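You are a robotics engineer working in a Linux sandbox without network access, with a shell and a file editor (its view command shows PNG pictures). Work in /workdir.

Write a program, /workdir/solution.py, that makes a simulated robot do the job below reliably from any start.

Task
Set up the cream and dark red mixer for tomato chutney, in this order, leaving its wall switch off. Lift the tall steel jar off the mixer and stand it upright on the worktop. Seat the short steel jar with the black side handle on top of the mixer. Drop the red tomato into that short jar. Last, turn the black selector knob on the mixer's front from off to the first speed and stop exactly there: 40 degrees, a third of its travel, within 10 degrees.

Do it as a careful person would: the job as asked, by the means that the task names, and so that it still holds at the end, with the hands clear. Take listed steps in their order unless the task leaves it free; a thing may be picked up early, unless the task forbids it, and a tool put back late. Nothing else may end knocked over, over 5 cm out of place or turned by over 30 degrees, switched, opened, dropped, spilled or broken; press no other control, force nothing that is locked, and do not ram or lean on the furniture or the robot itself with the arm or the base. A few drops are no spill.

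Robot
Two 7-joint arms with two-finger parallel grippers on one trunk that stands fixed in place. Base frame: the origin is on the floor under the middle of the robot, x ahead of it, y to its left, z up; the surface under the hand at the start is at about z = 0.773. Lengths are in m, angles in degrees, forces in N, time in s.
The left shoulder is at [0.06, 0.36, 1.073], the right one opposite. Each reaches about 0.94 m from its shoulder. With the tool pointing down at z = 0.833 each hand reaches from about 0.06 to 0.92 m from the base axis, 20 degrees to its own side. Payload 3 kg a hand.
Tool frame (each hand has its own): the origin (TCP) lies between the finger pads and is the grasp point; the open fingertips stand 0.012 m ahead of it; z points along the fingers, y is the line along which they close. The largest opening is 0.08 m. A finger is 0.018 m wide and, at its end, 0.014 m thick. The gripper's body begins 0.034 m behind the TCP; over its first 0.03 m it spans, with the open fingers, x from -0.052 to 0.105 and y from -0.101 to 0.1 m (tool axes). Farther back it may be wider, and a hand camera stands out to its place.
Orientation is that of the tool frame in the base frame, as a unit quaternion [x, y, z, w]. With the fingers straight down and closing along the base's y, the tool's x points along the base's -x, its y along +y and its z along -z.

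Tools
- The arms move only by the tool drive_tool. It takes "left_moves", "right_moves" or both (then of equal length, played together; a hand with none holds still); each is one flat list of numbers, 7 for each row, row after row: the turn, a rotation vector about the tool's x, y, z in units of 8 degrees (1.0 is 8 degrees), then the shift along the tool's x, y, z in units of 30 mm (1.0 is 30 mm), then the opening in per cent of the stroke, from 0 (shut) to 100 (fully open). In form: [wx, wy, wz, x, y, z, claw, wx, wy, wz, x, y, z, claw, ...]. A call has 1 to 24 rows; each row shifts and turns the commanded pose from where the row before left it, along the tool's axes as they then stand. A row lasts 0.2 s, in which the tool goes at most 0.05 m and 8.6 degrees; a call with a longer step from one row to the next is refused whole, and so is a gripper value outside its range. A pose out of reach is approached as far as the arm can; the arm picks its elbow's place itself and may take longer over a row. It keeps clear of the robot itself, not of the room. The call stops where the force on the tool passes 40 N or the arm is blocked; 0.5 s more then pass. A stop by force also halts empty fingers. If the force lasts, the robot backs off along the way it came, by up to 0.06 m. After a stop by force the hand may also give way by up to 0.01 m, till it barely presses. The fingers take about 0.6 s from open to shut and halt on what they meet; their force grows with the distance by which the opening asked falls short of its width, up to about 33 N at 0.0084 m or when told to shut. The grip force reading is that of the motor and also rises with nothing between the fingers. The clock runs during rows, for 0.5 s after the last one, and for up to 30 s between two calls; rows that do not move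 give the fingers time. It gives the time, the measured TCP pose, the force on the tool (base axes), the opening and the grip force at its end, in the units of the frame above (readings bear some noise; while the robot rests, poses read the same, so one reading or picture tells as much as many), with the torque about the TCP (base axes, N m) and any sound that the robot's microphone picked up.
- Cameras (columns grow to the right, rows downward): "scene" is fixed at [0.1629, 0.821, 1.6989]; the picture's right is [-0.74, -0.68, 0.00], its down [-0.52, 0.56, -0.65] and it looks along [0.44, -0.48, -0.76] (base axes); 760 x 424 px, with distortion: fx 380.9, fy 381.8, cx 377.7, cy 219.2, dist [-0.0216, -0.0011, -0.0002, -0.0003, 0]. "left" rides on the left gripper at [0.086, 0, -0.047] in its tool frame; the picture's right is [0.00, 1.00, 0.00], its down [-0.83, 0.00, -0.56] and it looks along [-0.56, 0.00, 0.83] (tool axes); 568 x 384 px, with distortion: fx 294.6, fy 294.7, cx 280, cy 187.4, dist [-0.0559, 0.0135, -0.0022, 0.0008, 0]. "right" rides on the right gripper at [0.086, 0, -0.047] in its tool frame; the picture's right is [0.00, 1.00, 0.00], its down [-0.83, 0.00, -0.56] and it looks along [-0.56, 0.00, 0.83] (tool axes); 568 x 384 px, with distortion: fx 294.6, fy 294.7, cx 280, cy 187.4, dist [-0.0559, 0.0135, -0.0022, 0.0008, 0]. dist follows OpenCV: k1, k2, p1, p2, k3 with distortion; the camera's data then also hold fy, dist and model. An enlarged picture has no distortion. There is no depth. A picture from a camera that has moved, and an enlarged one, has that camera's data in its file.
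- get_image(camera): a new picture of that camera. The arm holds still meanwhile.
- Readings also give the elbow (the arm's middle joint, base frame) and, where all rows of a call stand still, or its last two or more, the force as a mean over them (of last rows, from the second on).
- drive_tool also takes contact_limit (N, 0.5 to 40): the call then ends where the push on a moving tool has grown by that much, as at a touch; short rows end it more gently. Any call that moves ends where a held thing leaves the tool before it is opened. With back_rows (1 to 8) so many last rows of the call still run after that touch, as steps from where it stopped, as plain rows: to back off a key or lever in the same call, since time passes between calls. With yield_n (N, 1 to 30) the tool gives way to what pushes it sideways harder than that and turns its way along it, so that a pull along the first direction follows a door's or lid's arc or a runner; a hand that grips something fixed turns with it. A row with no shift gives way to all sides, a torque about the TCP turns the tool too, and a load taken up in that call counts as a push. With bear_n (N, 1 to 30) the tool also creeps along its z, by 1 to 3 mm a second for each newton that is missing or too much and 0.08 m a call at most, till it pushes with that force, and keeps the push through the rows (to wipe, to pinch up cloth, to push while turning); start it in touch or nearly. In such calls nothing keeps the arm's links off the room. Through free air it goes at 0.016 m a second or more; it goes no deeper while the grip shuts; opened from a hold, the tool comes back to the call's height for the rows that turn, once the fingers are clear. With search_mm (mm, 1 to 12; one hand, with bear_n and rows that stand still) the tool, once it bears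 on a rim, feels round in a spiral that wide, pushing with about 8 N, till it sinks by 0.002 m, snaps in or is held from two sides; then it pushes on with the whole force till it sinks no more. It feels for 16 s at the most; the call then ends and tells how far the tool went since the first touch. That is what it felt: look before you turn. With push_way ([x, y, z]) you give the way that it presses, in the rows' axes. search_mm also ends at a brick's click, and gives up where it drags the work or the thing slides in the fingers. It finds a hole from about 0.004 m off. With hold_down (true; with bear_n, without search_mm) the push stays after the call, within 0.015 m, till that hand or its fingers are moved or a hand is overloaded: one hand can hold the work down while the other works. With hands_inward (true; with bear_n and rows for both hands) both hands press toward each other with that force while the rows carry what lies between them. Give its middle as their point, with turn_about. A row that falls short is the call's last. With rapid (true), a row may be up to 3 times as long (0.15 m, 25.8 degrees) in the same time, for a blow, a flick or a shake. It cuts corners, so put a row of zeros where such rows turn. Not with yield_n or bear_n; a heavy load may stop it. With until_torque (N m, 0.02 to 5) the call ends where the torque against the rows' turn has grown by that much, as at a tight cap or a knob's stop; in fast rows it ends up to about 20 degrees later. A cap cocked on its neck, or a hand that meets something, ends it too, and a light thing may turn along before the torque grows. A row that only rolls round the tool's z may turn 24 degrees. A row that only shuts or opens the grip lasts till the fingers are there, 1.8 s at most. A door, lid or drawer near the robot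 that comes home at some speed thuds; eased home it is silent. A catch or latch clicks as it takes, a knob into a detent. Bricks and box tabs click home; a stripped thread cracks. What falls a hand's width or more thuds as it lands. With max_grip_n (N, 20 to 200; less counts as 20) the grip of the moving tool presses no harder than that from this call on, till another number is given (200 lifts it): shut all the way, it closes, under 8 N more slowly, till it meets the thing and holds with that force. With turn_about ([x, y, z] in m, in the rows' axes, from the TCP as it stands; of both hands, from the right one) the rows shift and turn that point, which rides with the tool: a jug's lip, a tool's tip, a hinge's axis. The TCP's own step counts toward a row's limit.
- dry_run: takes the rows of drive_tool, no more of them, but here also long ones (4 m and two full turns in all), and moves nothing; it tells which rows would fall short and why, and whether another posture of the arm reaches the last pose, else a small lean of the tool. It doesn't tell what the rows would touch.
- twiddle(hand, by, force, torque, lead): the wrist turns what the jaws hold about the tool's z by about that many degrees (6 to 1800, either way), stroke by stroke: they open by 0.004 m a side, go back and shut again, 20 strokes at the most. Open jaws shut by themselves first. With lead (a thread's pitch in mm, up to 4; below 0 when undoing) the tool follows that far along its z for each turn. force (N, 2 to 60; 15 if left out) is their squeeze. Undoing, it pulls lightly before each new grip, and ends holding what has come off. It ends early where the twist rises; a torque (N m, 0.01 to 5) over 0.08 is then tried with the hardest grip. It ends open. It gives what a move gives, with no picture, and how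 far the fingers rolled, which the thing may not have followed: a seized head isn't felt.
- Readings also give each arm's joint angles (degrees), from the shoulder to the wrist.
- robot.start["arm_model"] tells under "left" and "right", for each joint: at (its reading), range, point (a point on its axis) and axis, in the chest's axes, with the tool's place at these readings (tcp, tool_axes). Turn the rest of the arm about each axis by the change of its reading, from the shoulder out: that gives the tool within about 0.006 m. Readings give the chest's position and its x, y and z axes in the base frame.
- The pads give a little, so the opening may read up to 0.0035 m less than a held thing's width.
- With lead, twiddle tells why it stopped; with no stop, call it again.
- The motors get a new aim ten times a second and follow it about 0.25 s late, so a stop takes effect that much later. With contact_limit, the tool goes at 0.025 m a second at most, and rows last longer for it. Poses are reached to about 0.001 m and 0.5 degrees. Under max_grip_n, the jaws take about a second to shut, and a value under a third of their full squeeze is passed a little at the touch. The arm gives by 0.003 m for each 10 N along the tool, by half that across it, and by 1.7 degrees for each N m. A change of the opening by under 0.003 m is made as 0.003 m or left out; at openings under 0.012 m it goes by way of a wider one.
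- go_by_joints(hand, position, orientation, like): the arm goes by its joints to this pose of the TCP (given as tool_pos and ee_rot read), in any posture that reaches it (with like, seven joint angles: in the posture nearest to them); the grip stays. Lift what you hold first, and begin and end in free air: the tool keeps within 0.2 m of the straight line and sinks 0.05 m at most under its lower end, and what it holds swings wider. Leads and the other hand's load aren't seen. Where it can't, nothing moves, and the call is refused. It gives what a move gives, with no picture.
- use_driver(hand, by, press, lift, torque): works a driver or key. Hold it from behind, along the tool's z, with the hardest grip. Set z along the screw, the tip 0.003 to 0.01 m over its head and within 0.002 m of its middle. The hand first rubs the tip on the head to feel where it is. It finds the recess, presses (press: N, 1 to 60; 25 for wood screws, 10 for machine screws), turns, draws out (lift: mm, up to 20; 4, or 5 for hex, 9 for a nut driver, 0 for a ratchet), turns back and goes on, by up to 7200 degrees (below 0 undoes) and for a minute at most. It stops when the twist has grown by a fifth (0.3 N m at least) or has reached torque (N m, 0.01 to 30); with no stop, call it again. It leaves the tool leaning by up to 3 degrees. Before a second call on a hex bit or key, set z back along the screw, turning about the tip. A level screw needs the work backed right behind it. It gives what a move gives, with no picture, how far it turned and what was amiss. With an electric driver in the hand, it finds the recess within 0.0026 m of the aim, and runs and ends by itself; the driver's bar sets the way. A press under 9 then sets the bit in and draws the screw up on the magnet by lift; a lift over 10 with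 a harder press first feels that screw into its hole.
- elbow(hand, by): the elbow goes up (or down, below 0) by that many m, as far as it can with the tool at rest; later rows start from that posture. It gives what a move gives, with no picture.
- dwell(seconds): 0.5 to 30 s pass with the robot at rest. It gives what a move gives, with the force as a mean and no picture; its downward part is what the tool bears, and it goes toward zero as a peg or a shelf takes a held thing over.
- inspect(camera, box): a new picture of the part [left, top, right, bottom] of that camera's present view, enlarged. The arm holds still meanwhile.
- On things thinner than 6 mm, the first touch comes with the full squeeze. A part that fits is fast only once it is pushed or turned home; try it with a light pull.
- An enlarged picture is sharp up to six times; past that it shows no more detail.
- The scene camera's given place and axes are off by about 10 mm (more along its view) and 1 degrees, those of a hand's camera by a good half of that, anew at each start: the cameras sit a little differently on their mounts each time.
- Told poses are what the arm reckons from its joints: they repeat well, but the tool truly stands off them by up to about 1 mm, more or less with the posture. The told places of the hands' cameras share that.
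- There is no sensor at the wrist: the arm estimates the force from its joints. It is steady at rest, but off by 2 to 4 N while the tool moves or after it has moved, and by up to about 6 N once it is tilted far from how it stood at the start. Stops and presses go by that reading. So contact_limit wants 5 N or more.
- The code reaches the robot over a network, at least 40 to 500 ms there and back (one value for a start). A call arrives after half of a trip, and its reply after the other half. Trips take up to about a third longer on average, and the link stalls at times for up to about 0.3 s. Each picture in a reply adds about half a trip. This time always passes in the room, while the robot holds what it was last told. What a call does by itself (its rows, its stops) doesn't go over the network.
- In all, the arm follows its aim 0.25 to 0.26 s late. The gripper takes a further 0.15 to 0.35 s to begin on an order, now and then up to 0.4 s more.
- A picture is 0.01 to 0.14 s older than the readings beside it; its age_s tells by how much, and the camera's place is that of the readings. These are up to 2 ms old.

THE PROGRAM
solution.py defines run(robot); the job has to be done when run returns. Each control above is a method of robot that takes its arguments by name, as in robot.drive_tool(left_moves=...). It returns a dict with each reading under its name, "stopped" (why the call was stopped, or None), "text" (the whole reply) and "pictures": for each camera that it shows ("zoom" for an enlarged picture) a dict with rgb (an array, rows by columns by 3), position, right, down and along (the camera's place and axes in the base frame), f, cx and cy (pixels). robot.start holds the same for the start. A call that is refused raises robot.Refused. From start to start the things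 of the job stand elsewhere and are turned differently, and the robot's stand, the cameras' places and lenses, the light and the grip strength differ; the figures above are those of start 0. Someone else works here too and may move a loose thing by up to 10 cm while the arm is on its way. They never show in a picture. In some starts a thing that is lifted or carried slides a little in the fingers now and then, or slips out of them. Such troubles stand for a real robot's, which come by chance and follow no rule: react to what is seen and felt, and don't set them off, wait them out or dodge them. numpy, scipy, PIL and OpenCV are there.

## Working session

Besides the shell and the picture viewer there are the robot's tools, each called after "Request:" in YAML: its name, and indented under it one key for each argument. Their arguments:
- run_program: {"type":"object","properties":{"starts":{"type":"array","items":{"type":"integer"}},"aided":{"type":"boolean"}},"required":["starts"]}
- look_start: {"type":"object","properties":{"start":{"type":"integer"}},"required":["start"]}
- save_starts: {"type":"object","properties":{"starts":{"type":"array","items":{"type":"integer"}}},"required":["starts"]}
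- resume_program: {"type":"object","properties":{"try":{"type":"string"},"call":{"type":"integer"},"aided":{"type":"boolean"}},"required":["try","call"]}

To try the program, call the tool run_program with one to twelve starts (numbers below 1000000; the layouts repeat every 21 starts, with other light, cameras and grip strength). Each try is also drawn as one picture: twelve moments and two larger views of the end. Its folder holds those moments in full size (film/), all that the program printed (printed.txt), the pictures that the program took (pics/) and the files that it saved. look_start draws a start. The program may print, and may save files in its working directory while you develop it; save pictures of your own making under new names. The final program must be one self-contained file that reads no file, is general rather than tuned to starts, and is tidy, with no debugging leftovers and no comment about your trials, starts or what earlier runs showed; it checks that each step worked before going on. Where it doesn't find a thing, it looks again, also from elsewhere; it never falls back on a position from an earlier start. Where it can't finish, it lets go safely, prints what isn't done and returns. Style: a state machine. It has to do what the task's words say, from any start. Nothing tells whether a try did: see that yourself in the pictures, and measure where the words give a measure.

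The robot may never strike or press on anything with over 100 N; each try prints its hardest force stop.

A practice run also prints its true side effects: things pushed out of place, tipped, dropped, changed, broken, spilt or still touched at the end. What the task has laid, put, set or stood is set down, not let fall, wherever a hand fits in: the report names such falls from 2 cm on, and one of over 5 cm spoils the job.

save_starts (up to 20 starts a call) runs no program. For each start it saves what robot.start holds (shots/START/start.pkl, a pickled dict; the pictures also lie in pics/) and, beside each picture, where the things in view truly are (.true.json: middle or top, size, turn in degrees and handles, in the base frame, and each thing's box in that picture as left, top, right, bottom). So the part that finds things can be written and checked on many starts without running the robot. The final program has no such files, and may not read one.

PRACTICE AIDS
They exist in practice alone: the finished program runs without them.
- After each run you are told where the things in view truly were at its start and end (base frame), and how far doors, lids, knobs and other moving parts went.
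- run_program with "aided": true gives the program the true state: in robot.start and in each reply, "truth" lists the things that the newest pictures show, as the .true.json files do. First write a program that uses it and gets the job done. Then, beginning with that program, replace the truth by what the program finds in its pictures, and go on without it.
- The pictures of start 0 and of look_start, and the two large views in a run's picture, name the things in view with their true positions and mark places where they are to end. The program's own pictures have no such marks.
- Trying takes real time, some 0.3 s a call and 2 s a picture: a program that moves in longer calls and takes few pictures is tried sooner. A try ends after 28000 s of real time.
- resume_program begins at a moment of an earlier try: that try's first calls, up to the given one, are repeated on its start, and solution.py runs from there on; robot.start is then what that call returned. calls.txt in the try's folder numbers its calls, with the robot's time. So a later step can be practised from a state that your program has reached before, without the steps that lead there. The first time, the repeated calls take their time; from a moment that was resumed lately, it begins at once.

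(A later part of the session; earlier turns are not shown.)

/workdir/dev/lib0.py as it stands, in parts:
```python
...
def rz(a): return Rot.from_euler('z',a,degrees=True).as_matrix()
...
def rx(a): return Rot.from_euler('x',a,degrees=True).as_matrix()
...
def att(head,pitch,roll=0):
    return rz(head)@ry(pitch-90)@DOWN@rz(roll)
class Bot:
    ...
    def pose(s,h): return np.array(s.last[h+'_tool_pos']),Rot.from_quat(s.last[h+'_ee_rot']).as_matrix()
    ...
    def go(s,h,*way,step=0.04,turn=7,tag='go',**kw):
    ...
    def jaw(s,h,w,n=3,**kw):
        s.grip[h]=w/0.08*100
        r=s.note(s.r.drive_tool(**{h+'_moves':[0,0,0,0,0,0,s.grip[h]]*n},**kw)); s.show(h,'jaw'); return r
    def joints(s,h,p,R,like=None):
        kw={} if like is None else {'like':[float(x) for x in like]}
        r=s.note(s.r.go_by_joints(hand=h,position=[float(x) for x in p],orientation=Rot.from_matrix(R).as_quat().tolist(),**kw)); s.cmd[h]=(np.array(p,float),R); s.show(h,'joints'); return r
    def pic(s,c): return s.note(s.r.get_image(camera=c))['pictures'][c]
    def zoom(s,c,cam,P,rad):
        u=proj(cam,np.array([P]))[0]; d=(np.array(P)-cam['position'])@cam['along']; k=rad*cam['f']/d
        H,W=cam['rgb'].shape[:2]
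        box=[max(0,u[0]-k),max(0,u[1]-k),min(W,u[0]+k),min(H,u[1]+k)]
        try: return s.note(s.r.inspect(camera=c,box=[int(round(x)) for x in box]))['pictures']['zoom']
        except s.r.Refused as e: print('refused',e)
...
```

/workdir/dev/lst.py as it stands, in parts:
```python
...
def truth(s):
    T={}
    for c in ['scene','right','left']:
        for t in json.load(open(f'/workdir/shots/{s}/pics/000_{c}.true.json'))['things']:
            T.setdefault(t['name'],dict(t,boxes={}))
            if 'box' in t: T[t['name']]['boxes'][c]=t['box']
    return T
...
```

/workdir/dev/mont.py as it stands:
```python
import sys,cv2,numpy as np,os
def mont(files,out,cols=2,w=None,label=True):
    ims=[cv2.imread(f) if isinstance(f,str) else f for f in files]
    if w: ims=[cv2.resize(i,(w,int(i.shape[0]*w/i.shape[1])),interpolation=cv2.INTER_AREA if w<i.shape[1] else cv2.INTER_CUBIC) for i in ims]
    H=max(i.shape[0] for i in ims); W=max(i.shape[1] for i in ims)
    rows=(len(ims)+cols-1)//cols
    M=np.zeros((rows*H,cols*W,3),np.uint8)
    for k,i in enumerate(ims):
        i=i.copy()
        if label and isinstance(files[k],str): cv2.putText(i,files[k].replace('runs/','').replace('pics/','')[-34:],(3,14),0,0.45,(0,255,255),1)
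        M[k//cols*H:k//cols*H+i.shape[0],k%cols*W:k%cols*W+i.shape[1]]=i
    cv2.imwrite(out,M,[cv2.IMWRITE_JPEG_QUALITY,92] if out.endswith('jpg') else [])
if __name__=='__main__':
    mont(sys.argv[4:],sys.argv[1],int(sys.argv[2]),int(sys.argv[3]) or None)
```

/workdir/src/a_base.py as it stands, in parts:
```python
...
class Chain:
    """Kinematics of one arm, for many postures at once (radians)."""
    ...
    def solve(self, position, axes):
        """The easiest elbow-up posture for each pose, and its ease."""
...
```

```bash
cd /workdir && cat dev/lib0.py dev/e4.py dev/data.py dev/kin.py dev/lst.py dev/t_sweep.py
```

```text
import numpy as np, json, pickle, cv2
from scipy.spatial.transform import Rotation as Rot
np.set_printoptions(precision=4,suppress=True,linewidth=200)
def rz(a): return Rot.from_euler('z',a,degrees=True).as_matrix()
def ry(a): return Rot.from_euler('y',a,degrees=True).as_matrix()
def rx(a): return Rot.from_euler('x',a,degrees=True).as_matrix()
DOWN=np.diag([-1.,1,-1])
def att(head,pitch,roll=0):
    return rz(head)@ry(pitch-90)@DOWN@rz(roll)
class Bot:
    def __init__(s,robot):
        s.r=robot; s.last=robot.start; s.grip={h:100*s.last[h+'_width']/0.08 for h in('left','right')}
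        for h in s.grip:
            s.grip[h]=0 if s.last[h+'_grip_force']>5 else min(100,s.grip[h])
        s.T={}; s.note(robot.start)
        s.cmd={h:s.pose(h) for h in ('left','right')}
    def note(s,r):
        if 'left_tool_pos' in r: s.last=r
        for t in r.get('truth',[]): s.T[t['name']]=t
        return r
    def pose(s,h): return np.array(s.last[h+'_tool_pos']),Rot.from_quat(s.last[h+'_ee_rot']).as_matrix()
    def show(s,h,tag=''):
        r=s.last; p,R=s.pose(h)
        extra=[l for l in r['text'].split('\n') if not l.startswith(('left_','right_','time','chest')) and 'joints allow' not in l]
        print(tag,'t',r['time'],'p',p,'err',(p-s.cmd[h][0])*1000,np.degrees(Rot.from_matrix(s.cmd[h][1].T@R).as_rotvec()).round(1),'F',r[h+'_force'],'T',r[h+'_torque'],'w',r[h+'_width'],'g',r[h+'_grip_force'],'q',r[h+'_joint angles'],r['stopped'],extra)
    def rows(s,h,way,step=0.04,turn=7):
        p,R=s.cmd[h]; out=[]
        for P,Q in way:
            P=p if P is None else np.array(P,float); Q=R if Q is None else Q
            w=Rot.from_matrix(R.T@Q).as_rotvec()
            n=int(max(1,np.ceil(np.linalg.norm(P-p)/step),np.ceil(np.degrees(np.linalg.norm(w))/turn)))
            d=(P-p)/n
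            for i in range(n):
                out.append([*(np.degrees(w/n)/8),*(R.T@d/0.03),s.grip[h]])
                R=R@Rot.from_rotvec(w/n).as_matrix(); p=p+d
        return out,(p,R)
    def go(s,h,*way,step=0.04,turn=7,tag='go',**kw):
        rows,end=s.rows(h,way,step,turn)
        for i in range(0,len(rows),24):
            r=s.note(s.r.drive_tool(**{h+'_moves':[float(x) for row in rows[i:i+24] for x in row]},**kw))
            if r['stopped']: break
        s.cmd[h]=end
        s.show(h,tag)
        if r['stopped'] or 'out of reach' in r['text']: s.cmd[h]=s.pose(h)
        return r
    def jaw(s,h,w,n=3,**kw):
        s.grip[h]=w/0.08*100
        r=s.note(s.r.drive_tool(**{h+'_moves':[0,0,0,0,0,0,s.grip[h]]*n},**kw)); s.show(h,'jaw'); return r
    def joints(s,h,p,R,like=None):
        kw={} if like is None else {'like':[float(x) for x in like]}
        r=s.note(s.r.go_by_joints(hand=h,position=[float(x) for x in p],orientation=Rot.from_matrix(R).as_quat().tolist(),**kw)); s.cmd[h]=(np.array(p,float),R); s.show(h,'joints'); return r
    def pic(s,c): return s.note(s.r.get_image(camera=c))['pictures'][c]
    def zoom(s,c,cam,P,rad):
        u=proj(cam,np.array([P]))[0]; d=(np.array(P)-cam['position'])@cam['along']; k=rad*cam['f']/d
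        H,W=cam['rgb'].shape[:2]
        box=[max(0,u[0]-k),max(0,u[1]-k),min(W,u[0]+k),min(H,u[1]+k)]
        try: return s.note(s.r.inspect(camera=c,box=[int(round(x)) for x in box]))['pictures']['zoom']
        except s.r.Refused as e: print('refused',e)
    def mixer(s):
        j=s.T['tall mixer jar']; k=s.T['mixer speed knob']
        w=np.array(s.T['main worktop']['top']); c=np.array(k['pivot']); d=w-c
        yaw=np.degrees(np.arctan2(d[1],d[0])-np.arctan2(0.8,-0.1))
        o=c-rz(yaw)@[-0.1,0,0.068]
        return o,yaw
def proj(cam,P):
    d=np.asarray(P,float)-cam['position']; z=d@cam['along']; x=d@cam['right']/z; y=d@cam['down']/z
    if 'dist' in cam:
        k1,k2,p1,p2,k3=cam['dist']; r=x*x+y*y; g=1+r*(k1+r*(k2+r*k3))
        x,y=x*g+2*p1*x*y+p2*(r+2*x*x),y*g+p1*(r+2*y*y)+2*p2*x*y
    return np.stack([cam['cx']+cam['f']*x,cam['cy']+cam.get('fy',cam['f'])*y],-1)
def run(robot):
    b=Bot(robot); T=b.T
    j=T['tall mixer jar']; c=np.array(j['centre'])
    if 'main worktop' in T:
        d=np.array(T['main worktop']['top'])-c; yaw=np.degrees(np.arctan2(d[1],d[0])-np.arctan2(0.8,-0.2245))
    else: yaw=j['yaw']
    o=c-rz(yaw)@[0.0245,0,0.2452]; M=lambda *v:o+rz(yaw)@np.array(v)
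    h,g=('left','right') if o[1]>-0.02 else ('right','left'); side=1 if h=='left' else -1
    K={x:Chain(robot.start,x) for x in (h,g)}
    def to(x,pose):
        q,e=K[x].solve(pose[0][None],pose[1][None])
        b.joints(x,*pose,like=np.degrees(q[0]))
    cam=K[g].shoulder+[0.22,-side*0.08,0.3]; d=M(-0.3,0.1,0)-cam
    to(g,viewing_pose(M(-0.3,0.1,0),norm(d),bearing(d),np.degrees(np.arcsin(-unit(d)[2])),0)); b.pic(g)
    B=bearing(o-K[h].shoulder)
    for v in [viewing_pose(M(-0.03,0,0.18),0.40,B,38,0),viewing_pose(M(-0.03,0,0.19),0.42,B,55,80*side),viewing_pose(M(-0.04,0,0.16),0.46,B,64,160*side)]:
        to(h,v); c=b.pic(h); b.zoom(h,c,M(-0.05,0,0.12),0.10)
    for x,y in ((-0.25,-0.12),(-0.31,-0.05),(-0.25,0.03),(-0.31,0.11),(-0.25,0.18)):
        c=M(x,y,0); to(h,viewing_pose(c,0.62,bearing(c-K[h].shoulder),93,172*side)); b.pic(h)
Bot.show=lambda *a:None
import sys,glob,json,os,pickle; sys.path.insert(0,'/workdir/dev')
from kin import layout
from mont import mont
for _f in sorted(glob.glob('/workdir/src/[a-z]_*.py')): exec(compile(open(_f).read(),_f,'exec'))
np.set_printoptions(precision=4,suppress=True,linewidth=200)
def pic(f):
    d=json.load(open(f[:-4]+'.json')); d['rgb']=cv2.imread(f)[...,::-1].copy(); return d
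def pics(run): return sorted(glob.glob(run+'/pics/*.png'))
def startof(run): return int(run.rstrip('/').split('start')[-1])
SURVEYS=sorted(glob.glob('/workdir/runs/00[78]_*'))
def draw(view,sets,k=2):
    im=cv2.resize(np.clip(view.rgb,0,255).astype(np.uint8)[...,::-1],None,fx=k,fy=k,interpolation=cv2.INTER_CUBIC)
    for px,c in sets:
        for p in np.reshape(px,(-1,2)): cv2.circle(im,tuple(int(x) for x in np.round(((p+.5)*k-.5)*16)),20,c,-1,cv2.LINE_AA,4)
    return im
def calibrated(run):
    """mount from the true mixer pose"""
    f=run+'/mount.npy'; o,yaw,*_=layout(startof(run)%21); m=Frame(o,yaw)
    c='/workdir/view/mount_'+os.path.basename(run)+'.npy'
    if os.path.exists(c): return m,np.load(c)
    mt=np.zeros(6); S=[r[1] for r in (sight_mixer(View(pic(f),mt),m) for f in [f for f in pics(run) if 'zoom' in f][:4]) if r]
    for w in (8,1): mt[:]=0.007*least_squares(lambda x:np.concatenate([tame(s.misfit(m,0.007*x),w) for s in S]+[2*x]),mt/0.007).x
    np.save(c,mt); return m,mt
import sys; sys.path.insert(0,'/workdir/dev')
from lib0 import *
from lst import truth
class Kin:
    def __init__(s,st,h):
        m=st['arm_model'][h]; C=np.array(st['chest axes']).T; c=np.array(st['chest position'])
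        s.at=np.radians(m['at']); s.lo,s.hi=np.radians(m['range']).T
        s.pt=np.array(m['point'])@C.T+c; s.ax=np.array(m['axis'])@C.T; s.ax/=np.linalg.norm(s.ax,axis=1)[:,None]
        s.tcp=C@m['tcp']+c; s.R0=C@np.array(m['tool_axes']).T; s.side=1 if h=='left' else -1
    def fk(s,q):
        Rs=Rot.from_rotvec(s.ax*(q-s.at)[:,None]).as_matrix()
        R=np.eye(3);t=np.zeros(3);P=[];A=[]
        for i in range(7):
            P.append(R@s.pt[i]+t);A.append(R@s.ax[i])
            t=t+R@(s.pt[i]-Rs[i]@s.pt[i]);R=R@Rs[i]
        return R@s.tcp+t,R@s.R0,np.array(P),np.array(A)
    def ik(s,p,head,pitch,roll):
        Rg=att(head,pitch,roll); d=p-s.pt[0]; b=np.degrees(np.arctan2(d[1],d[0]))
        q0=np.radians([-s.side*b,20,0,100,0,50,-s.side*(roll+b-head)]); q=q0.copy()
        for it in range(60):
            x,R,P,A=s.fk(q); e=np.r_[p-x,0.2*Rot.from_matrix(Rg@R.T).as_rotvec()]
            J=np.vstack([np.cross(A,x-P).T,0.2*A.T]); Ji=J.T@np.linalg.inv(J@J.T+1e-4*np.eye(6))
            n=np.zeros(7); n[2]=-0.3*q[2]; n[4]=-0.1*q[4]
            dq=Ji@e+((np.eye(7)-Ji@J)@n if it<40 else 0)
            q=np.clip(q+dq*min(1,0.3/np.abs(dq).max()),s.lo,s.hi)
        return np.degrees(q),np.linalg.norm(e)
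def layout(s):
    T=truth(s); j=T['tall mixer jar']; c=np.array(j['centre'])
    if 'main worktop' in T:
        d=np.array(T['main worktop']['top'])-c; yaw=np.degrees(np.arctan2(d[1],d[0])-np.arctan2(0.8,-0.2245))
    else: yaw=j['yaw']
    o=c-rz(yaw)@[0.0245,0,0.2452]
    sj=T['small mixer jar']; p=np.array(sj['centre'])-rz(sj['yaw'])@[0.0245,0,0.0525]
    return o,yaw,p,sj['yaw'],np.array(T['ripe tomato']['centre'])
if __name__=='__main__':
  np.set_printoptions(precision=0)
  for s in range(21):
    st=pickle.load(open(f'shots/{s}/start.pkl','rb')); o,yaw,sj,sy,tom=layout(s); M=lambda *v:o+rz(yaw)@np.array(v)
    for h in ('right','left'):
        K=Kin(st,h); D=lambda p:np.linalg.norm((p-K.pt[0])[:2]); B=lambda p:np.degrees(np.arctan2(*(p-K.pt[0])[1::-1]))
        if D(o)>0.92: continue
        def rng(p,head,roll):
            ok=[a for a in range(20,95,5) for q,e in [K.ik(p,head,a,roll)] if e<1e-3 and q[3]>42 and q[5]>-28]
            return (min(ok),max(ok)) if ok else None
        print(s,h,'D %.3f sj %.2f tom %.2f'%(D(o),D(sj),D(tom)),'rel head %.0f'%(B(o)-yaw),'lid',rng(M(0,0,0.41),B(o),180*K.side),'seat',rng(M(0,0,0.30),B(o),180*K.side),'sj',rng(sj+[0,0,0.095],B(sj),180*K.side),'tom',rng(tom,B(tom),0),'knob',rng(M(-0.121,0,0.068),yaw,0))
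import json,pickle,glob,numpy as np
def truth(s):
    T={}
    for c in ['scene','right','left']:
        for t in json.load(open(f'/workdir/shots/{s}/pics/000_{c}.true.json'))['things']:
            T.setdefault(t['name'],dict(t,boxes={}))
            if 'box' in t: T[t['name']]['boxes'][c]=t['box']
    return T
if __name__=='__main__':
  for s in range(21):
    T=truth(s); st=pickle.load(open(f'shots/{s}/start.pkl','rb'))
    print('==',s,'L',st['left_tool_pos'],'R',st['right_tool_pos'],'cam',st['pictures']['scene']['position'],st['pictures']['scene']['along'], st['pictures']['scene']['rgb'].shape,st['pictures']['scene']['f'], st['pictures']['left']['rgb'].shape, st['pictures']['left']['f'])
    for n in ['main worktop','tall mixer jar','tall mixer jar lid','small mixer jar','ripe tomato','mixer speed knob']:
        t=T.get(n)
        if t: print('  ',n,{k:(v if k!='boxes' else list(v)) for k,v in t.items() if k not in('name','box','moves','shut_open')})
        else: print('  ',n,'MISSING')
from data import *
import time
def sweep(views,m,ref):
    H=np.r_[0,np.arange(0.02,0.39,0.012)]
    u,v=np.meshgrid(np.arange(0,ref.size[0],2)+.5,np.arange(0,ref.size[1],2)+.5); px=np.stack([u,v],-1)
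    rays=ref.rays(px).reshape(*u.shape,3)
    def tex(w):
        g=np.log(w.grey+15); t=np.tanh((blur(g,1.3)-blur(g,6))/0.15)
        t[285:,:175]=np.nan; t[285:,375:]=np.nan
        return t
    T=[tex(w) for w in views]; t0=cv2.remap(tex(ref),px.astype(np.float32),None,cv2.INTER_LINEAR); C=[]
    for h in H:
        P=ref.at+rays*(m.origin[2]+h-ref.at[2])/rays[...,2:]; cs=[]
        for w,t in zip(views,T):
            if w is ref: continue
            a=cv2.remap(t,w.project(P).astype(np.float32),None,cv2.INTER_LINEAR,borderValue=np.nan)
            bad=np.isnan(a+t0); a=np.where(bad,0,a); b=np.where(bad,0,t0)
            n=2*blur(a*b,3)/(blur(a*a+b*b,3)+0.004); cs.append(np.where(blur(bad.astype(np.float32),2)>0.1,0,n))
        cs=np.sort(cs,0); C.append(cs[-2:].mean(0))
    C=np.array(C); return H,C,rays
ims=[]
for run in [SURVEYS[i] for i in (3,5,8,13)]:
    m,mt=calibrated(run); V=[View(pic(f),mt) for f in pics(run)[10:]]
    for k in (1,3):
        t=time.time(); H,C,rays=sweep(V,m,V[k]); h=H[C.argmax(0)]; best=C.max(0)
        im=cv2.applyColorMap((h/0.38*255).astype(np.uint8),cv2.COLORMAP_TURBO); im[best<0.75]=128
        ims+=[cv2.resize(np.clip(255*(V[k].rgb/255)**.6,0,255).astype(np.uint8)[...,::-1],(398,269)),cv2.resize(im,(398,269),interpolation=0)]
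print(time.time()-t)
mont(ims,'/workdir/view/a.jpg',4)
```

View /workdir/start0/pics/000_scene.png

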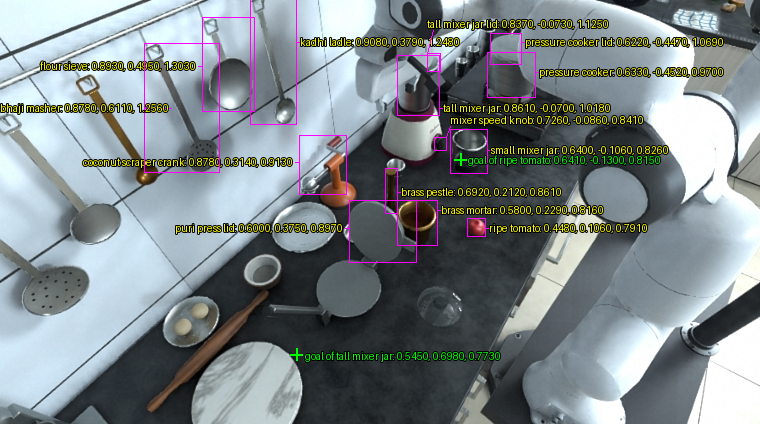

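```bash
cd /workdir && ls runs/006_start4/pics/*.png runs/008_start22/pics/*.png | tr '\n' ' '; python3 dev/mont.py view/a.jpg 3 1500 $(ls runs/008_start22/pics/*.png | sed -n '4p;5p;6p;8p;10p;11p;12p;13p;15p') ; python3 dev/mont.py view/b.jpg 3 1500 $(ls runs/006_start4/pics/*.png | tail -n 9)
```

```text
runs/006_start4/pics/020_right.png runs/006_start4/pics/021_scene.png runs/006_start4/pics/024_zoom.png runs/006_start4/pics/026_zoom.png runs/006_start4/pics/031_right.png runs/006_start4/pics/032_zoom.png runs/006_start4/pics/037_right.png runs/006_start4/pics/040_zoom.png runs/006_start4/pics/043_zoom.png runs/006_start4/pics/046_right.png runs/006_start4/pics/047_zoom.png runs/006_start4/pics/051_right.png runs/006_start4/pics/052_zoom.png runs/006_start4/pics/055_zoom.png runs/008_start22/pics/000_left.png runs/008_start22/pics/000_right.png runs/008_start22/pics/000_scene.png runs/008_start22/pics/002_left.png runs/008_start22/pics/004_right.png runs/008_start22/pics/005_zoom.png runs/008_start22/pics/008_right.png runs/008_start22/pics/009_zoom.png runs/008_start22/pics/012_right.png runs/008_start22/pics/013_zoom.png runs/008_start22/pics/015_right.png runs/008_start22/pics/018_right.png runs/008_start22/pics/020_right.png runs/008_start22/pics/022_right.png runs/008_start22/pics/025_right.png 
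```

View /workdir/view/a.jpg

```text
read_image /workdir/view/a.jpg failed: ret.returncode=1, ret.stderr=b'convert: the picture is 4500x3042 pixels; each side may be at most 4096\n'
```

View /workdir/view/b.jpg

```text
read_image /workdir/view/b.jpg failed: ret.returncode=1, ret.stderr=b'convert: the picture is 4500x3042 pixels; each side may be at most 4096\n'
```

```bash
cd /workdir && cat dev/mont.py; python3 dev/mont.py view/a.jpg 3 500 $(ls runs/008_start22/pics/*.png | sed -n '4p;5p;6p;8p;10p;11p;12p;13p;15p') ; python3 dev/mont.py view/b.jpg 3 500 $(ls runs/006_start4/pics/*.png | tail -n 10 | grep -v 040)
```

```text
import sys,cv2,numpy as np,os
def mont(files,out,cols=2,w=None,label=True):
    ims=[cv2.imread(f) if isinstance(f,str) else f for f in files]
    if w: ims=[cv2.resize(i,(w,int(i.shape[0]*w/i.shape[1])),interpolation=cv2.INTER_AREA if w<i.shape[1] else cv2.INTER_CUBIC) for i in ims]
    H=max(i.shape[0] for i in ims); W=max(i.shape[1] for i in ims)
    rows=(len(ims)+cols-1)//cols
    M=np.zeros((rows*H,cols*W,3),np.uint8)
    for k,i in enumerate(ims):
        i=i.copy()
        if label and isinstance(files[k],str): cv2.putText(i,files[k].replace('runs/','').replace('pics/','')[-34:],(3,14),0,0.45,(0,255,255),1)
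        M[k//cols*H:k//cols*H+i.shape[0],k%cols*W:k%cols*W+i.shape[1]]=i
    cv2.imwrite(out,M,[cv2.IMWRITE_JPEG_QUALITY,92] if out.endswith('jpg') else [])
if __name__=='__main__':
    mont(sys.argv[4:],sys.argv[1],int(sys.argv[2]),int(sys.argv[3]) or None)
```

View /workdir/view/a.jpg

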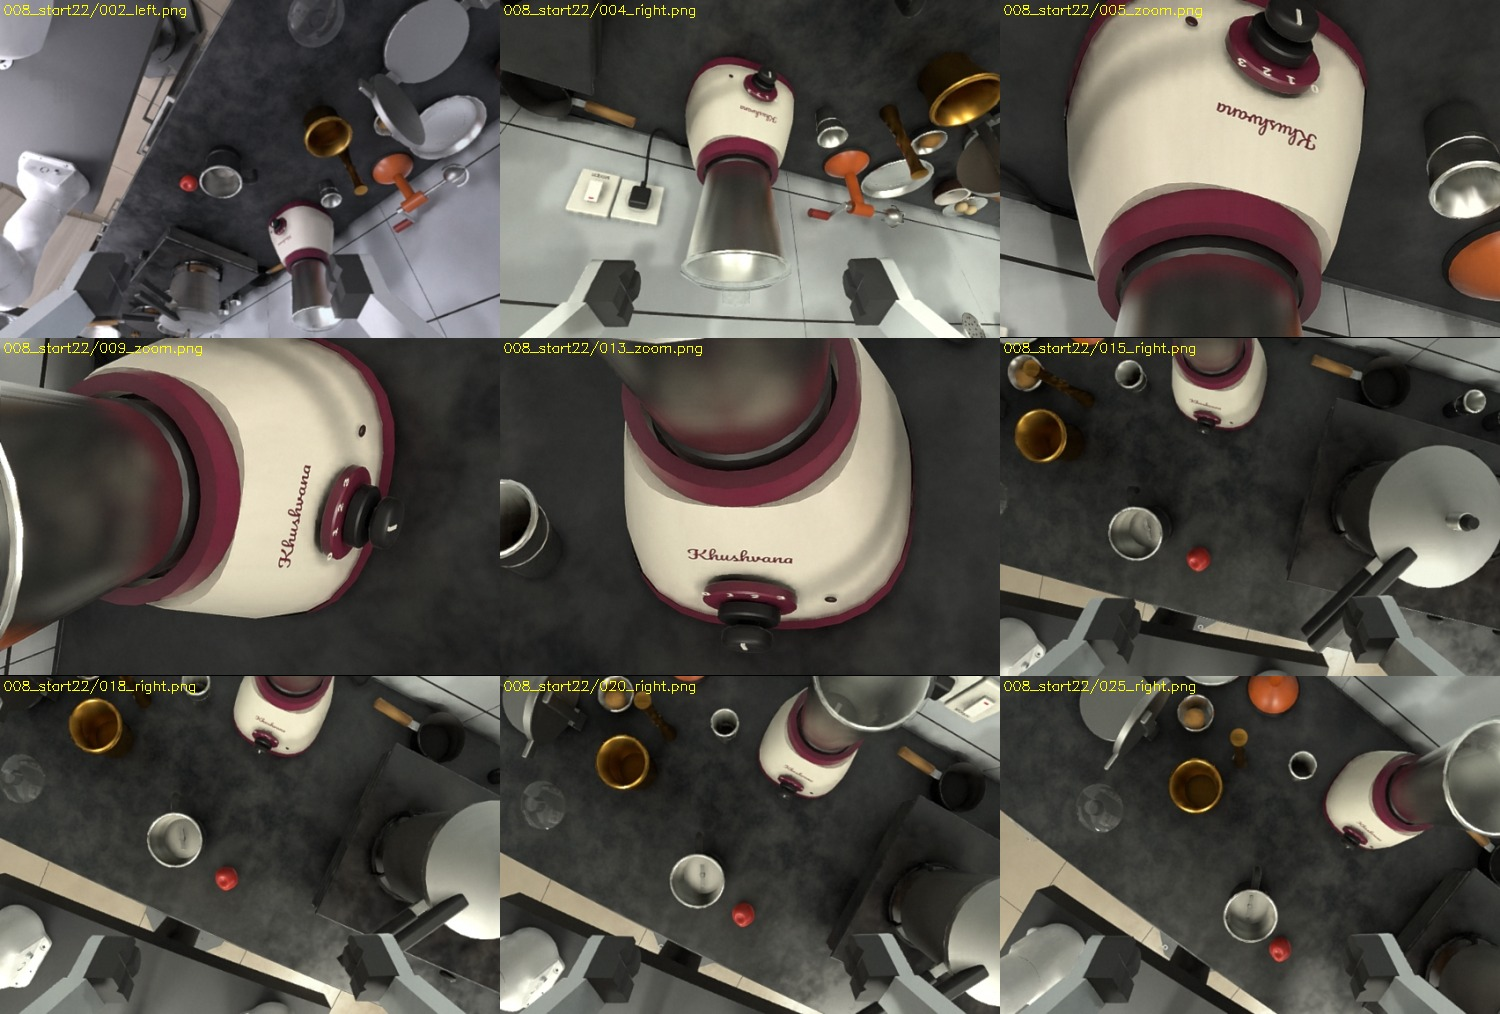

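View /workdir/view/b.jpg

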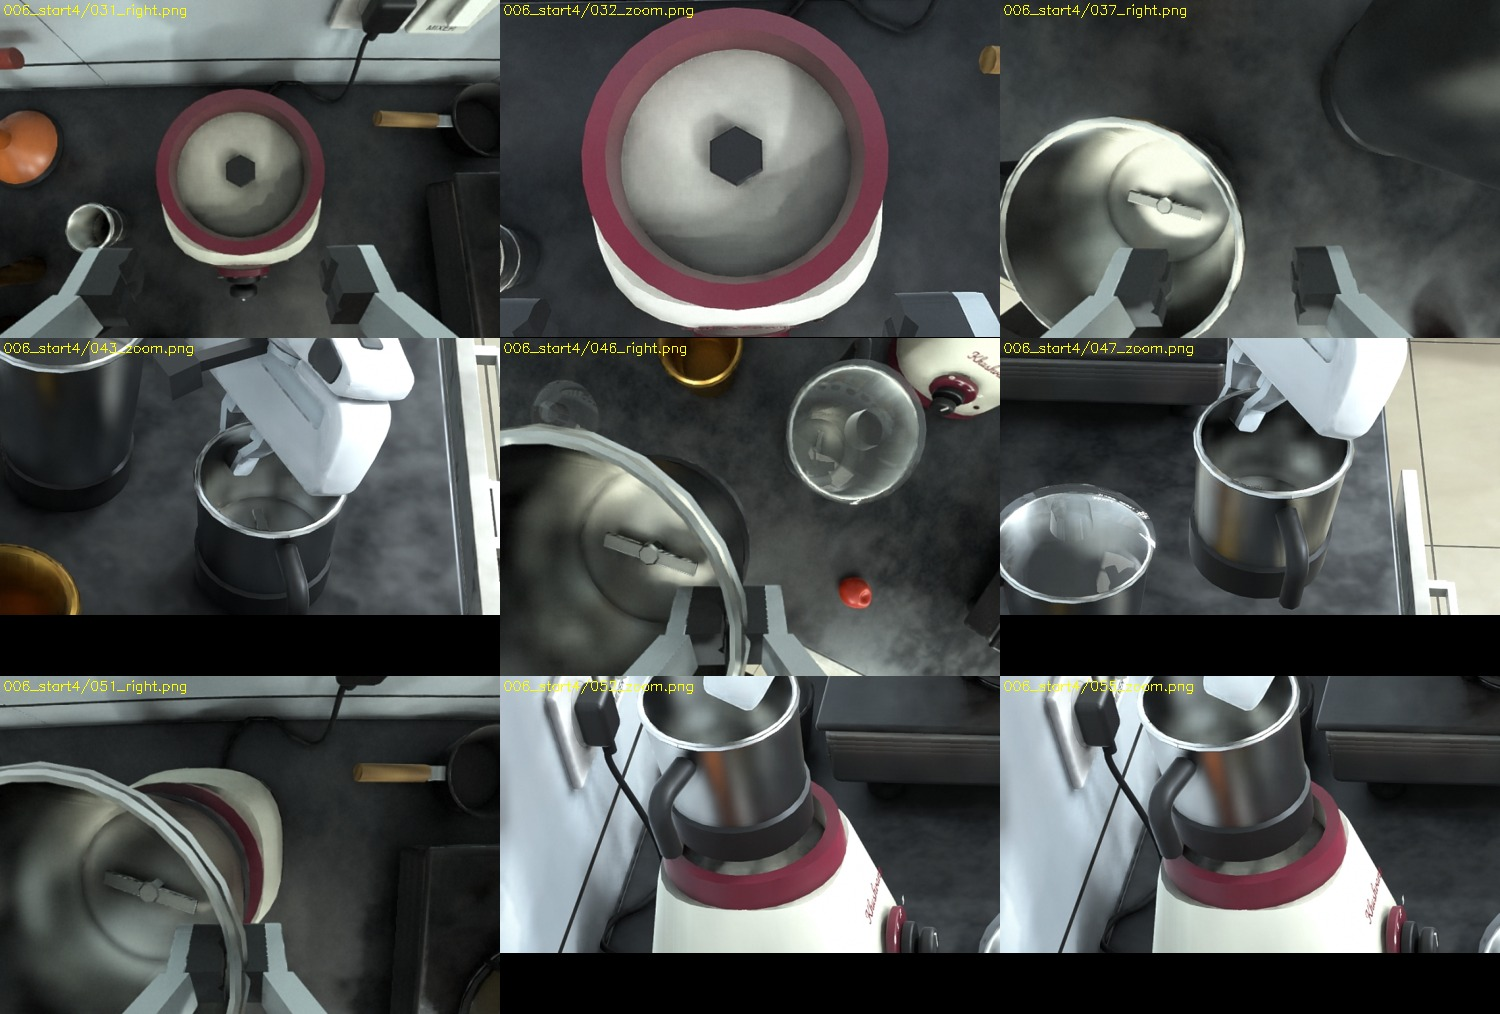

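```bash
cd /workdir && cat dev/e3.py; tail -n 8 runs/006_start4/printed.txt | cut -c1-400; tail -n 12 runs/006_start4/calls.txt | cut -c1-200; python3 -c "
import sys; sys.path.insert(0,'dev')
from lst import truth
T=truth(4)
for k,v in T.items(): print({a:b for a,b in v.items() if a not in('box','boxes')})
" | cut -c1-330
```

```text
def run(robot):
    b=Bot(robot); o,yaw=np.array([0.8852,-0.3523,0.7733]),0.2; M=lambda *v:o+rz(yaw)@np.array(v)
    h='right'; sc=b.pic('scene'); Z=np.array([0,0,1.])
    def st(P,*names,rad=0.14):
        b.zoom('scene',sc,P,rad)
        for n in names: print('   ',b.T[n])
    b.go(h,(M(0,0,0.41),None),(M(-0.25,0.12,0.41),att(20,45,-180)),(M(-0.25,0.12,0.23),None),step=0.02)
    st(M(-0.25,0.12,0.15),'tall mixer jar')
    b.go(h,(M(-0.25,0.12,0.19),None),step=0.003,contact_limit=6)
    st(M(-0.25,0.12,0.15),'tall mixer jar')
    b.jaw(h,0.06); b.go(h,(M(-0.25,0.12,0.35),None))
    b.go(h,(M(-0.06,0,0.30),att(0,45,-180))); c=b.pic(h); b.zoom(h,c,M(0,0,0.17),0.08)
    sj=b.T['small mixer jar']; c=np.array(sj['centre'])-rz(sj['yaw'])@[0.0265,0,0.0525]; print(c)
    head=30; g=c+rz(head)@[0,-0.048,0]
    b.go(h,(M(-0.25,0.12,0.35),None),(g+0.33*Z,att(head,62,-180)))
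    b.jaw(h,0.04)
    b.go(h,(g+0.14*Z,None)); cam=b.pic(h)
    b.go(h,(g+0.07*Z,None),step=0.003,contact_limit=6)
    st(g+0.1*Z,'small mixer jar',rad=0.1)
    p,R=b.pose(h); print('touch',p-c)
    b.go(h,(p+0.004*Z,None)); b.jaw(h,0,5); p,R=b.pose(h); gz=p[2]-c[2]
    st(g+0.1*Z,'small mixer jar',rad=0.1)
    b.go(h,(g+0.36*Z,None),step=0.02); b.pic(h)
    st(g+0.33*Z,'small mixer jar',rad=0.1)
    b.go(h,(M(0,-0.048,0.36),att(0,62,-180)),(M(0,-0.048,0.20+gz),None),step=0.02); b.pic(h)
    st(M(0,0,0.23),'small mixer jar',rad=0.1)
    b.note(robot.dwell(seconds=10))
    st(M(0,0,0.23),'small mixer jar',rad=0.1)
go t 54.3 p [ 0.5036 -0.1756  0.8585] err [ 0.5 -0.3 -0.3] [-0.   0.   0.1] F [-0.6, 1.8, -0.5] T [-0.1, 0.09, -0.1] w 0.0405 g 0.1 q [125.5, -33.4, -117.1, 142.4, -107.2, 15.6, -108.3] None []
jaw t 56.5 p [ 0.5026 -0.1753  0.8602] err [-0.5  0.   1.4] [1.2 0.2 0.5] F [-2.2, -0.3, 5.8] T [0.37, 0.36, 0.08] w 0.0031 g 42.8 q [125.0, -33.6, -117.1, 142.4, -106.9, 14.3, -108.7] None []
    {'name': 'small mixer jar', 'centre': [0.473, -0.11, 0.826], 'size': [0.156, 0.103, 0.105], 'yaw': 103.0, 'tilt': 1, 'foot_top_z': [0.772, 0.881]}
go t 60.1 p [ 0.502  -0.1764  1.1345] err [-0.4109 -1.1179  1.    ] [-0.2  0.3  0.2] F [-0.8, -0.1, -3.5] T [-0.19, -0.15, -0.28] w 0.0029 g 42.7 q [82.2, -47.3, -53.6, 142.5, -51.5, 48.8, -151.8] None []
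    {'name': 'small mixer jar', 'centre': [0.478, -0.11, 1.086], 'size': [0.156, 0.103, 0.105], 'yaw': 102.0, 'tilt': 4, 'foot_top_z': [1.026, 1.145]}
go t 67.1 p [ 0.8837 -0.402   1.0607] err [-1.6676 -1.7003  0.7   ] [0.2 0.  0.3] F [0.0, 0.4, -0.6] T [-0.29, 0.19, 0.13] w 0.0029 g 42.7 q [140.4, -55.7, -119.2, 69.3, -56.5, 53.1, -159.5] None []
    {'name': 'small mixer jar', 'centre': [0.896, -0.332, 1.013], 'size': [0.156, 0.103, 0.105], 'yaw': 72.0, 'tilt': 3, 'foot_top_z': [0.955, 1.071]}
    {'name': 'small mixer jar', 'centre': [0.896, -0.332, 1.013], 'size': [0.156, 0.103, 0.105], 'yaw': 72.0, 'tilt': 4, 'foot_top_z': [0.955, 1.071]}
32 54.3 s drive_tool
33 56.5 s drive_tool
34 56.6 s inspect
35 60.1 s drive_tool
36 60.2 s get_image
37 60.4 s inspect
38 65.9 s drive_tool
39 67.1 s drive_tool
40 67.2 s get_image
41 67.4 s inspect
42 78.0 s dwell
43 78.2 s inspect
{'name': 'tall mixer jar', 'centre': [0.91, -0.352, 1.018], 'size': [0.181, 0.126, 0.17], 'yaw': 0.0, 'tilt': 0, 'foot_top_z': [0.933, 1.104]}
{'name': 'main worktop', 'top': [0.683, 0.447, 0.773], 'size': [0.7, 1.9], 'yaw': 0.0}
{'name': 'small mixer jar', 'centre': [0.472, -0.108, 0.826], 'size': [0.156, 0.103, 0.105], 'yaw': 104.0, 'tilt': 0, 'foot_top_z': [0.773, 0.878]}
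{'name': 'mixer jar seat', 'top': [0.885, -0.352, 0.933], 'size': [0.104, 0.104], 'yaw': 0.0}
{'name': 'ripe tomato', 'centre': [0.464, -0.418, 0.791], 'size': [0.052, 0.052, 0.046], 'yaw': -169.0, 'tilt': 22, 'foot_top_z': [0.757, 0.826]}
{'name': 'mixer speed knob', 'centre': [0.774, -0.353, 0.841], 'handles': [[0.764, -0.353, 0.841]], 'moves': 'turns', 'axis': [1.0, 0.0, 0.0], 'pivot': [0.785, -0.353, 0.841], 'now': 0.0, 'shut_open': [0.0, 120.0]}
{'name': 'puri press lid', 'centre': [0.701, 0.12, 0.897], 'handles': [[0.601, 0.113, 0.912]], 'moves': 'turns', 'axis': [1.0, 0.0, 0.0], 'pivot': [0.704, 0.152, 0.809], 'now': 110.0, 'shut_open': [0.0, 110.0]}
{'name': 'tall mixer jar lid', 'centre': [0.885, -0.352, 1.125], 'size': [0.14, 0.14, 0.042], 'yaw': 0.0, 'tilt': 0, 'foot_top_z': [1.104, 1.146]}
{'name': 'pressure cooker lid', 'centre': [0.63, -0.7, 1.069], 'size': [0.356, 0.202, 0.066], 'yaw': 150.0, 'tilt': 0, 'foot_top_z': [1.036, 1.102]}
{'name': 'brass mortar', 'centre': [0.664, -0.023, 0.816], 'size': [0.108, 0.103, 0.086], 'yaw': 0.0, 'tilt': 0, 'foot_top_z': [0.773, 0.859]}
{'name': 'small mixer jar lid', 'centre': [0.484, 0.146, 0.794], 'size': [0.116, 0.116, 0.042], 'yaw': 0.0, 'tilt': 0, 'foot_top_z': [0.773, 0.815]}
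{'name': 'pressure cooker', 'centre': [0.64, -0.706, 0.97], 'size': [0.38, 0.19, 0.13], 'yaw': 150.0, 'tilt': 0, 'foot_top_z': [0.905, 1.036]}
```

```bash
cd /workdir && cat > dev/e5.py <<'EOF'
def run(robot):
    b=Bot(robot); o,yaw=np.array([0.8852,-0.3523,0.7733]),0.2; M=lambda *v:o+rz(yaw)@np.array(v)
    h='right'; sc=b.pic('scene'); Z=np.array([0,0,1.]); K=Chain(robot.start,h) if 'arm_model' in robot.start else None
    def st(P,*names,rad=0.14):
        b.zoom('scene',sc,P,rad)
        for n in names: print('   ',b.T[n])
    def to(p,R):
        q,e=K.solve(p[None],R[None]); print(e); b.joints(h,p,R,like=np.degrees(q[0]))
    p,R=b.pose(h); R=rx(3.3)@R; p=M(0,-0.048,0.275)
    b.go(h,(p,R)); st(M(0,0,0.23),'small mixer jar',rad=0.1); b.pic(h)
    b.go(h,(p-0.04*Z,None),step=0.003,contact_limit=6); st(M(0,0,0.23),'small mixer jar',rad=0.1); b.pic(h)
    b.jaw(h,0.03); b.go(h,(M(0,-0.048,0.34),None)); b.jaw(h,0.08)
    b.go(h,(M(-0.06,0,0.38),att(0,45,-180))); b.pic(h); st(M(0,0,0.23),'small mixer jar',rad=0.1)
    b.go(h,(M(-0.3,0,0.38),att(0,70,-180)))
    t=np.array(b.T['ripe tomato']['centre'])
    to(t+0.15*Z,att(0,70,-180)); b.pic(h)
    b.go(h,(t+0.004*Z,None),step=0.02); b.pic(h); b.jaw(h,0,5,max_grip_n=20)
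    b.go(h,(t+0.36*Z,None),step=0.03); b.pic(h)
    b.go(h,(M(0,0,0.33),att(0,70,-180)),step=0.03); b.pic(h)
    b.go(h,(M(0,0,0.28),None)); st(M(0,0,0.26),'small mixer jar','ripe tomato',rad=0.1)
    b.go(h,(M(0,0,0.22),None),step=0.003,contact_limit=6); b.pic(h); st(M(0,0,0.26),'small mixer jar','ripe tomato',rad=0.1)
    b.jaw(h,0.064,5); b.pic(h)
    b.go(h,(M(0,0,0.33),None),(M(-0.06,0,0.38),att(0,45,-180))); b.pic(h); st(M(0,0,0.26),'small mixer jar','ripe tomato',rad=0.1)
    b.go(h,(M(-0.25,0,0.38),att(0,70,-180)))
EOF
cat dev/lib0.py src/a_base.py dev/e5.py > solution.py
```

```text
(no output)
```

Request:
resume_program:
  try: "006_start4"
  call: 41
  aided: true

```text
start 4: the program ran to its end; ended at 113 s after 34 calls; force stops 1, the hardest at 49 N; side effects: ripe tomato broken; dry jar is still touched; ripe tomato does not stay where it was left; picture: runs/009_start4/film.png
truly, at the start (base frame, m): tall mixer jar middle [0.91, -0.352, 1.018], turned 0.0 degrees; main worktop top [0.683, 0.447, 0.773], turned 0.0 degrees; small mixer jar middle [0.472, -0.108, 0.826], turned 104.0 degrees; mixer jar seat top [0.885, -0.352, 0.933], turned 0.0 degrees; ripe tomato middle [0.464, -0.418, 0.791], turned -169.0 degrees; mixer speed knob middle [0.774, -0.353, 0.841], turned to 0.0 degrees (shut 0.0, open 120.0); puri press lid middle [0.701, 0.12, 0.897], turned to 110.0 degrees (shut 0.0, open 110.0); tall mixer jar lid middle [0.885, -0.352, 1.125], turned 0.0 degrees; pressure cooker lid middle [0.63, -0.7, 1.069], turned 150.0 degrees; brass mortar middle [0.664, -0.023, 0.816], turned 0.0 degrees; small mixer jar lid middle [0.484, 0.146, 0.794], turned 0.0 degrees; pressure cooker middle [0.64, -0.706, 0.97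], turned 150.0 degrees
truly, at the end (base frame, m): tall mixer jar middle [0.657, -0.225, 0.858], turned 20.0 degrees; main worktop top [0.683, 0.447, 0.773], turned 0.0 degrees; small mixer jar middle [0.648, -0.332, 1.104], turned 62.0 degrees; mixer jar seat top [0.885, -0.353, 0.933], turned 0.0 degrees; ripe tomato middle [0.645, -0.373, 1.105], turned -142.0 degrees; mixer speed knob middle [0.774, -0.353, 0.841], turned to 0.0 degrees (shut 0.0, open 120.0); tall mixer jar lid middle [0.634, -0.234, 0.965], turned 20.0 degrees; mixer coupler middle [0.885, -0.353, 0.937], turned to -0.0 degrees (shut 0.0, open 360.0); mixer grinder middle [0.885, -0.353, 0.864], turned -90.0 degrees; pressure cooker lid middle [0.63, -0.7, 1.069], turned 150.0 degrees; pressure cooker middle [0.64, -0.706, 0.97], turned 150.0 degrees; peppercorn cup middle [0.836, -0.173, 0.811], turned 6.0 degrees
truly, parts that move: mixer speed knob turns from 0 (shut) to 120 (open) degrees: 0 at the start, 0 to 0 on the way, 0 at the end; puri press lid turns from 0 (shut) to 110 (open) degrees: 110 at the start, 110 to 110 on the way, 110 at the end; mixer wall switch turns from -11 (shut) to 11 (open) degrees: -11 at the start, -11 to -11 on the way, -11 at the end; coconut scraper crank turns from 0 (shut) to 360 (open) degrees: -0.4 at the start, -0.4 to -0.4 on the way, -0.4 at the end; top ladle drawer slides from 0 (shut) to 430 (open) mm: 51 at the start, 51 to 51 on the way, 51 at the end; large burner knob turns from 0 (shut) to 160 (open) degrees: 0 at the start, 0 to 0 on the way, 0 at the end; middle ladle drawer slides from 0 (shut) to 430 (open) mm: 75.9 at the start, 75.9 to 75.9 on the way, 75.9 at the end; mixer coupler turns from 0 (shut) to 360 (open) degrees: -0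 at the start, -0 to -0 on the way, -0 at the end
04] w 0.0457 g 18.6 q [23.5, 52.0, -46.3, 52.5, 39.1, 67.0, -192.4] None ['stops so far: 1, the hardest at 49 N']
go t 99.0 p [ 0.8851 -0.3522  1.0508] err [-0.1  0.1 -2.5] [ 0.1 -0.1  0.1] F [1.2, 0.0, -0.8] T [0.09, -0.05, 0.05] w 0.0457 g 18.1 q [26.5, 53.3, -47.1, 59.7, 41.8, 60.9, -195.1] None ['stops so far: 1, the hardest at 49 N']
    {'name': 'small mixer jar', 'centre': [0.894, -0.332, 0.986], 'size': [0.156, 0.103, 0.105], 'yaw': 60.0, 'tilt': 0, 'foot_top_z': [0.933, 1.038]}
    {'name': 'ripe tomato', 'centre': [0.886, -0.351, 1.049], 'size': [0.052, 0.052, 0.046], 'yaw': -173.0, 'tilt': 19, 'foot_top_z': [1.015, 1.082]}
go t 102.5 p [ 0.8847 -0.3523  1.0223] err [-0.5  0.  29. ] [-0.   0.   0.2] F [1.3, 1.1, 3.3] T [-0.08, 0.26, 0.02] w 0.0454 g 16.4 q [26.7, 54.0, -45.5, 62.5, 42.0, 57.4, -195.8] stopped in row 13 (right hand): the force on the tool changed by as much as was asked; the commanded pose now lies on the row's line, as far along as the tool got ['stops so far: 1, the hardest at 49 N', "stopped in row 13 (right hand): the force on the tool changed by as much as was asked; the commanded pose now lies on the row's line, as far along as the tool got"]
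    {'name': 'small mixer jar', 'centre': [0.894, -0.331, 0.986], 'size': [0.156, 0.103, 0.105], 'yaw': 60.0, 'tilt': 0, 'foot_top_z': [0.933, 1.038]}
    {'name': 'ripe tomato', 'centre': [0.886, -0.352, 1.017], 'size': [0.052, 0.052, 0.046], 'yaw': -174.0, 'tilt': 19, 'foot_top_z': [0.984, 1.051]}
jaw t 109.3 p [ 0.8856 -0.3525  1.031 ] err [ 0.9 -0.2  8.7] [-0.1  0.  -0. ] F [4.0, 0.6, 13.1] T [-0.17, 0.34, 0.03] w 0.0599 g 0.0 q [26.5, 53.8, -45.8, 61.5, 41.6, 58.2, -195.5] None ['stops so far: 1, the hardest at 49 N']
go t 111.5 p [ 0.8257 -0.3517  1.152 ] err [ 0.4996  0.8094 -1.3   ] [-0.2 -0.2 -0.2] F [-0.5, 1.5, -2.1] T [-0.17, 0.29, -0.14] w 0.0628 g 0.2 q [42.5, 26.5, -46.9, 97.1, 39.9, 22.3, -205.1] None ['stops so far: 1, the hardest at 49 N']
    {'name': 'small mixer jar', 'centre': [0.852, -0.331, 1.113], 'size': [0.156, 0.103, 0.105], 'yaw': 64.0, 'tilt': 25, 'foot_top_z': [1.03, 1.196]}
    {'name': 'ripe tomato', 'centre': [0.849, -0.374, 1.113], 'size': [0.052, 0.052, 0.046], 'yaw': -136.0, 'tilt': 83, 'foot_top_z': [1.075, 1.151]}
go t 113.4 p [ 0.6354 -0.3533  1.152 ] err [ 0.1985 -0.1273 -1.3   ] [-0.1  0.  -0. ] F [2.8, 1.3, -2.9] T [-0.06, 0.21, 0.17] w 0.0628 g 0.0 q [58.5, -14.3, -54.3, 121.7, -17.4, 47.6, -167.3] None ['stops so far: 1, the hardest at 49 N']
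```

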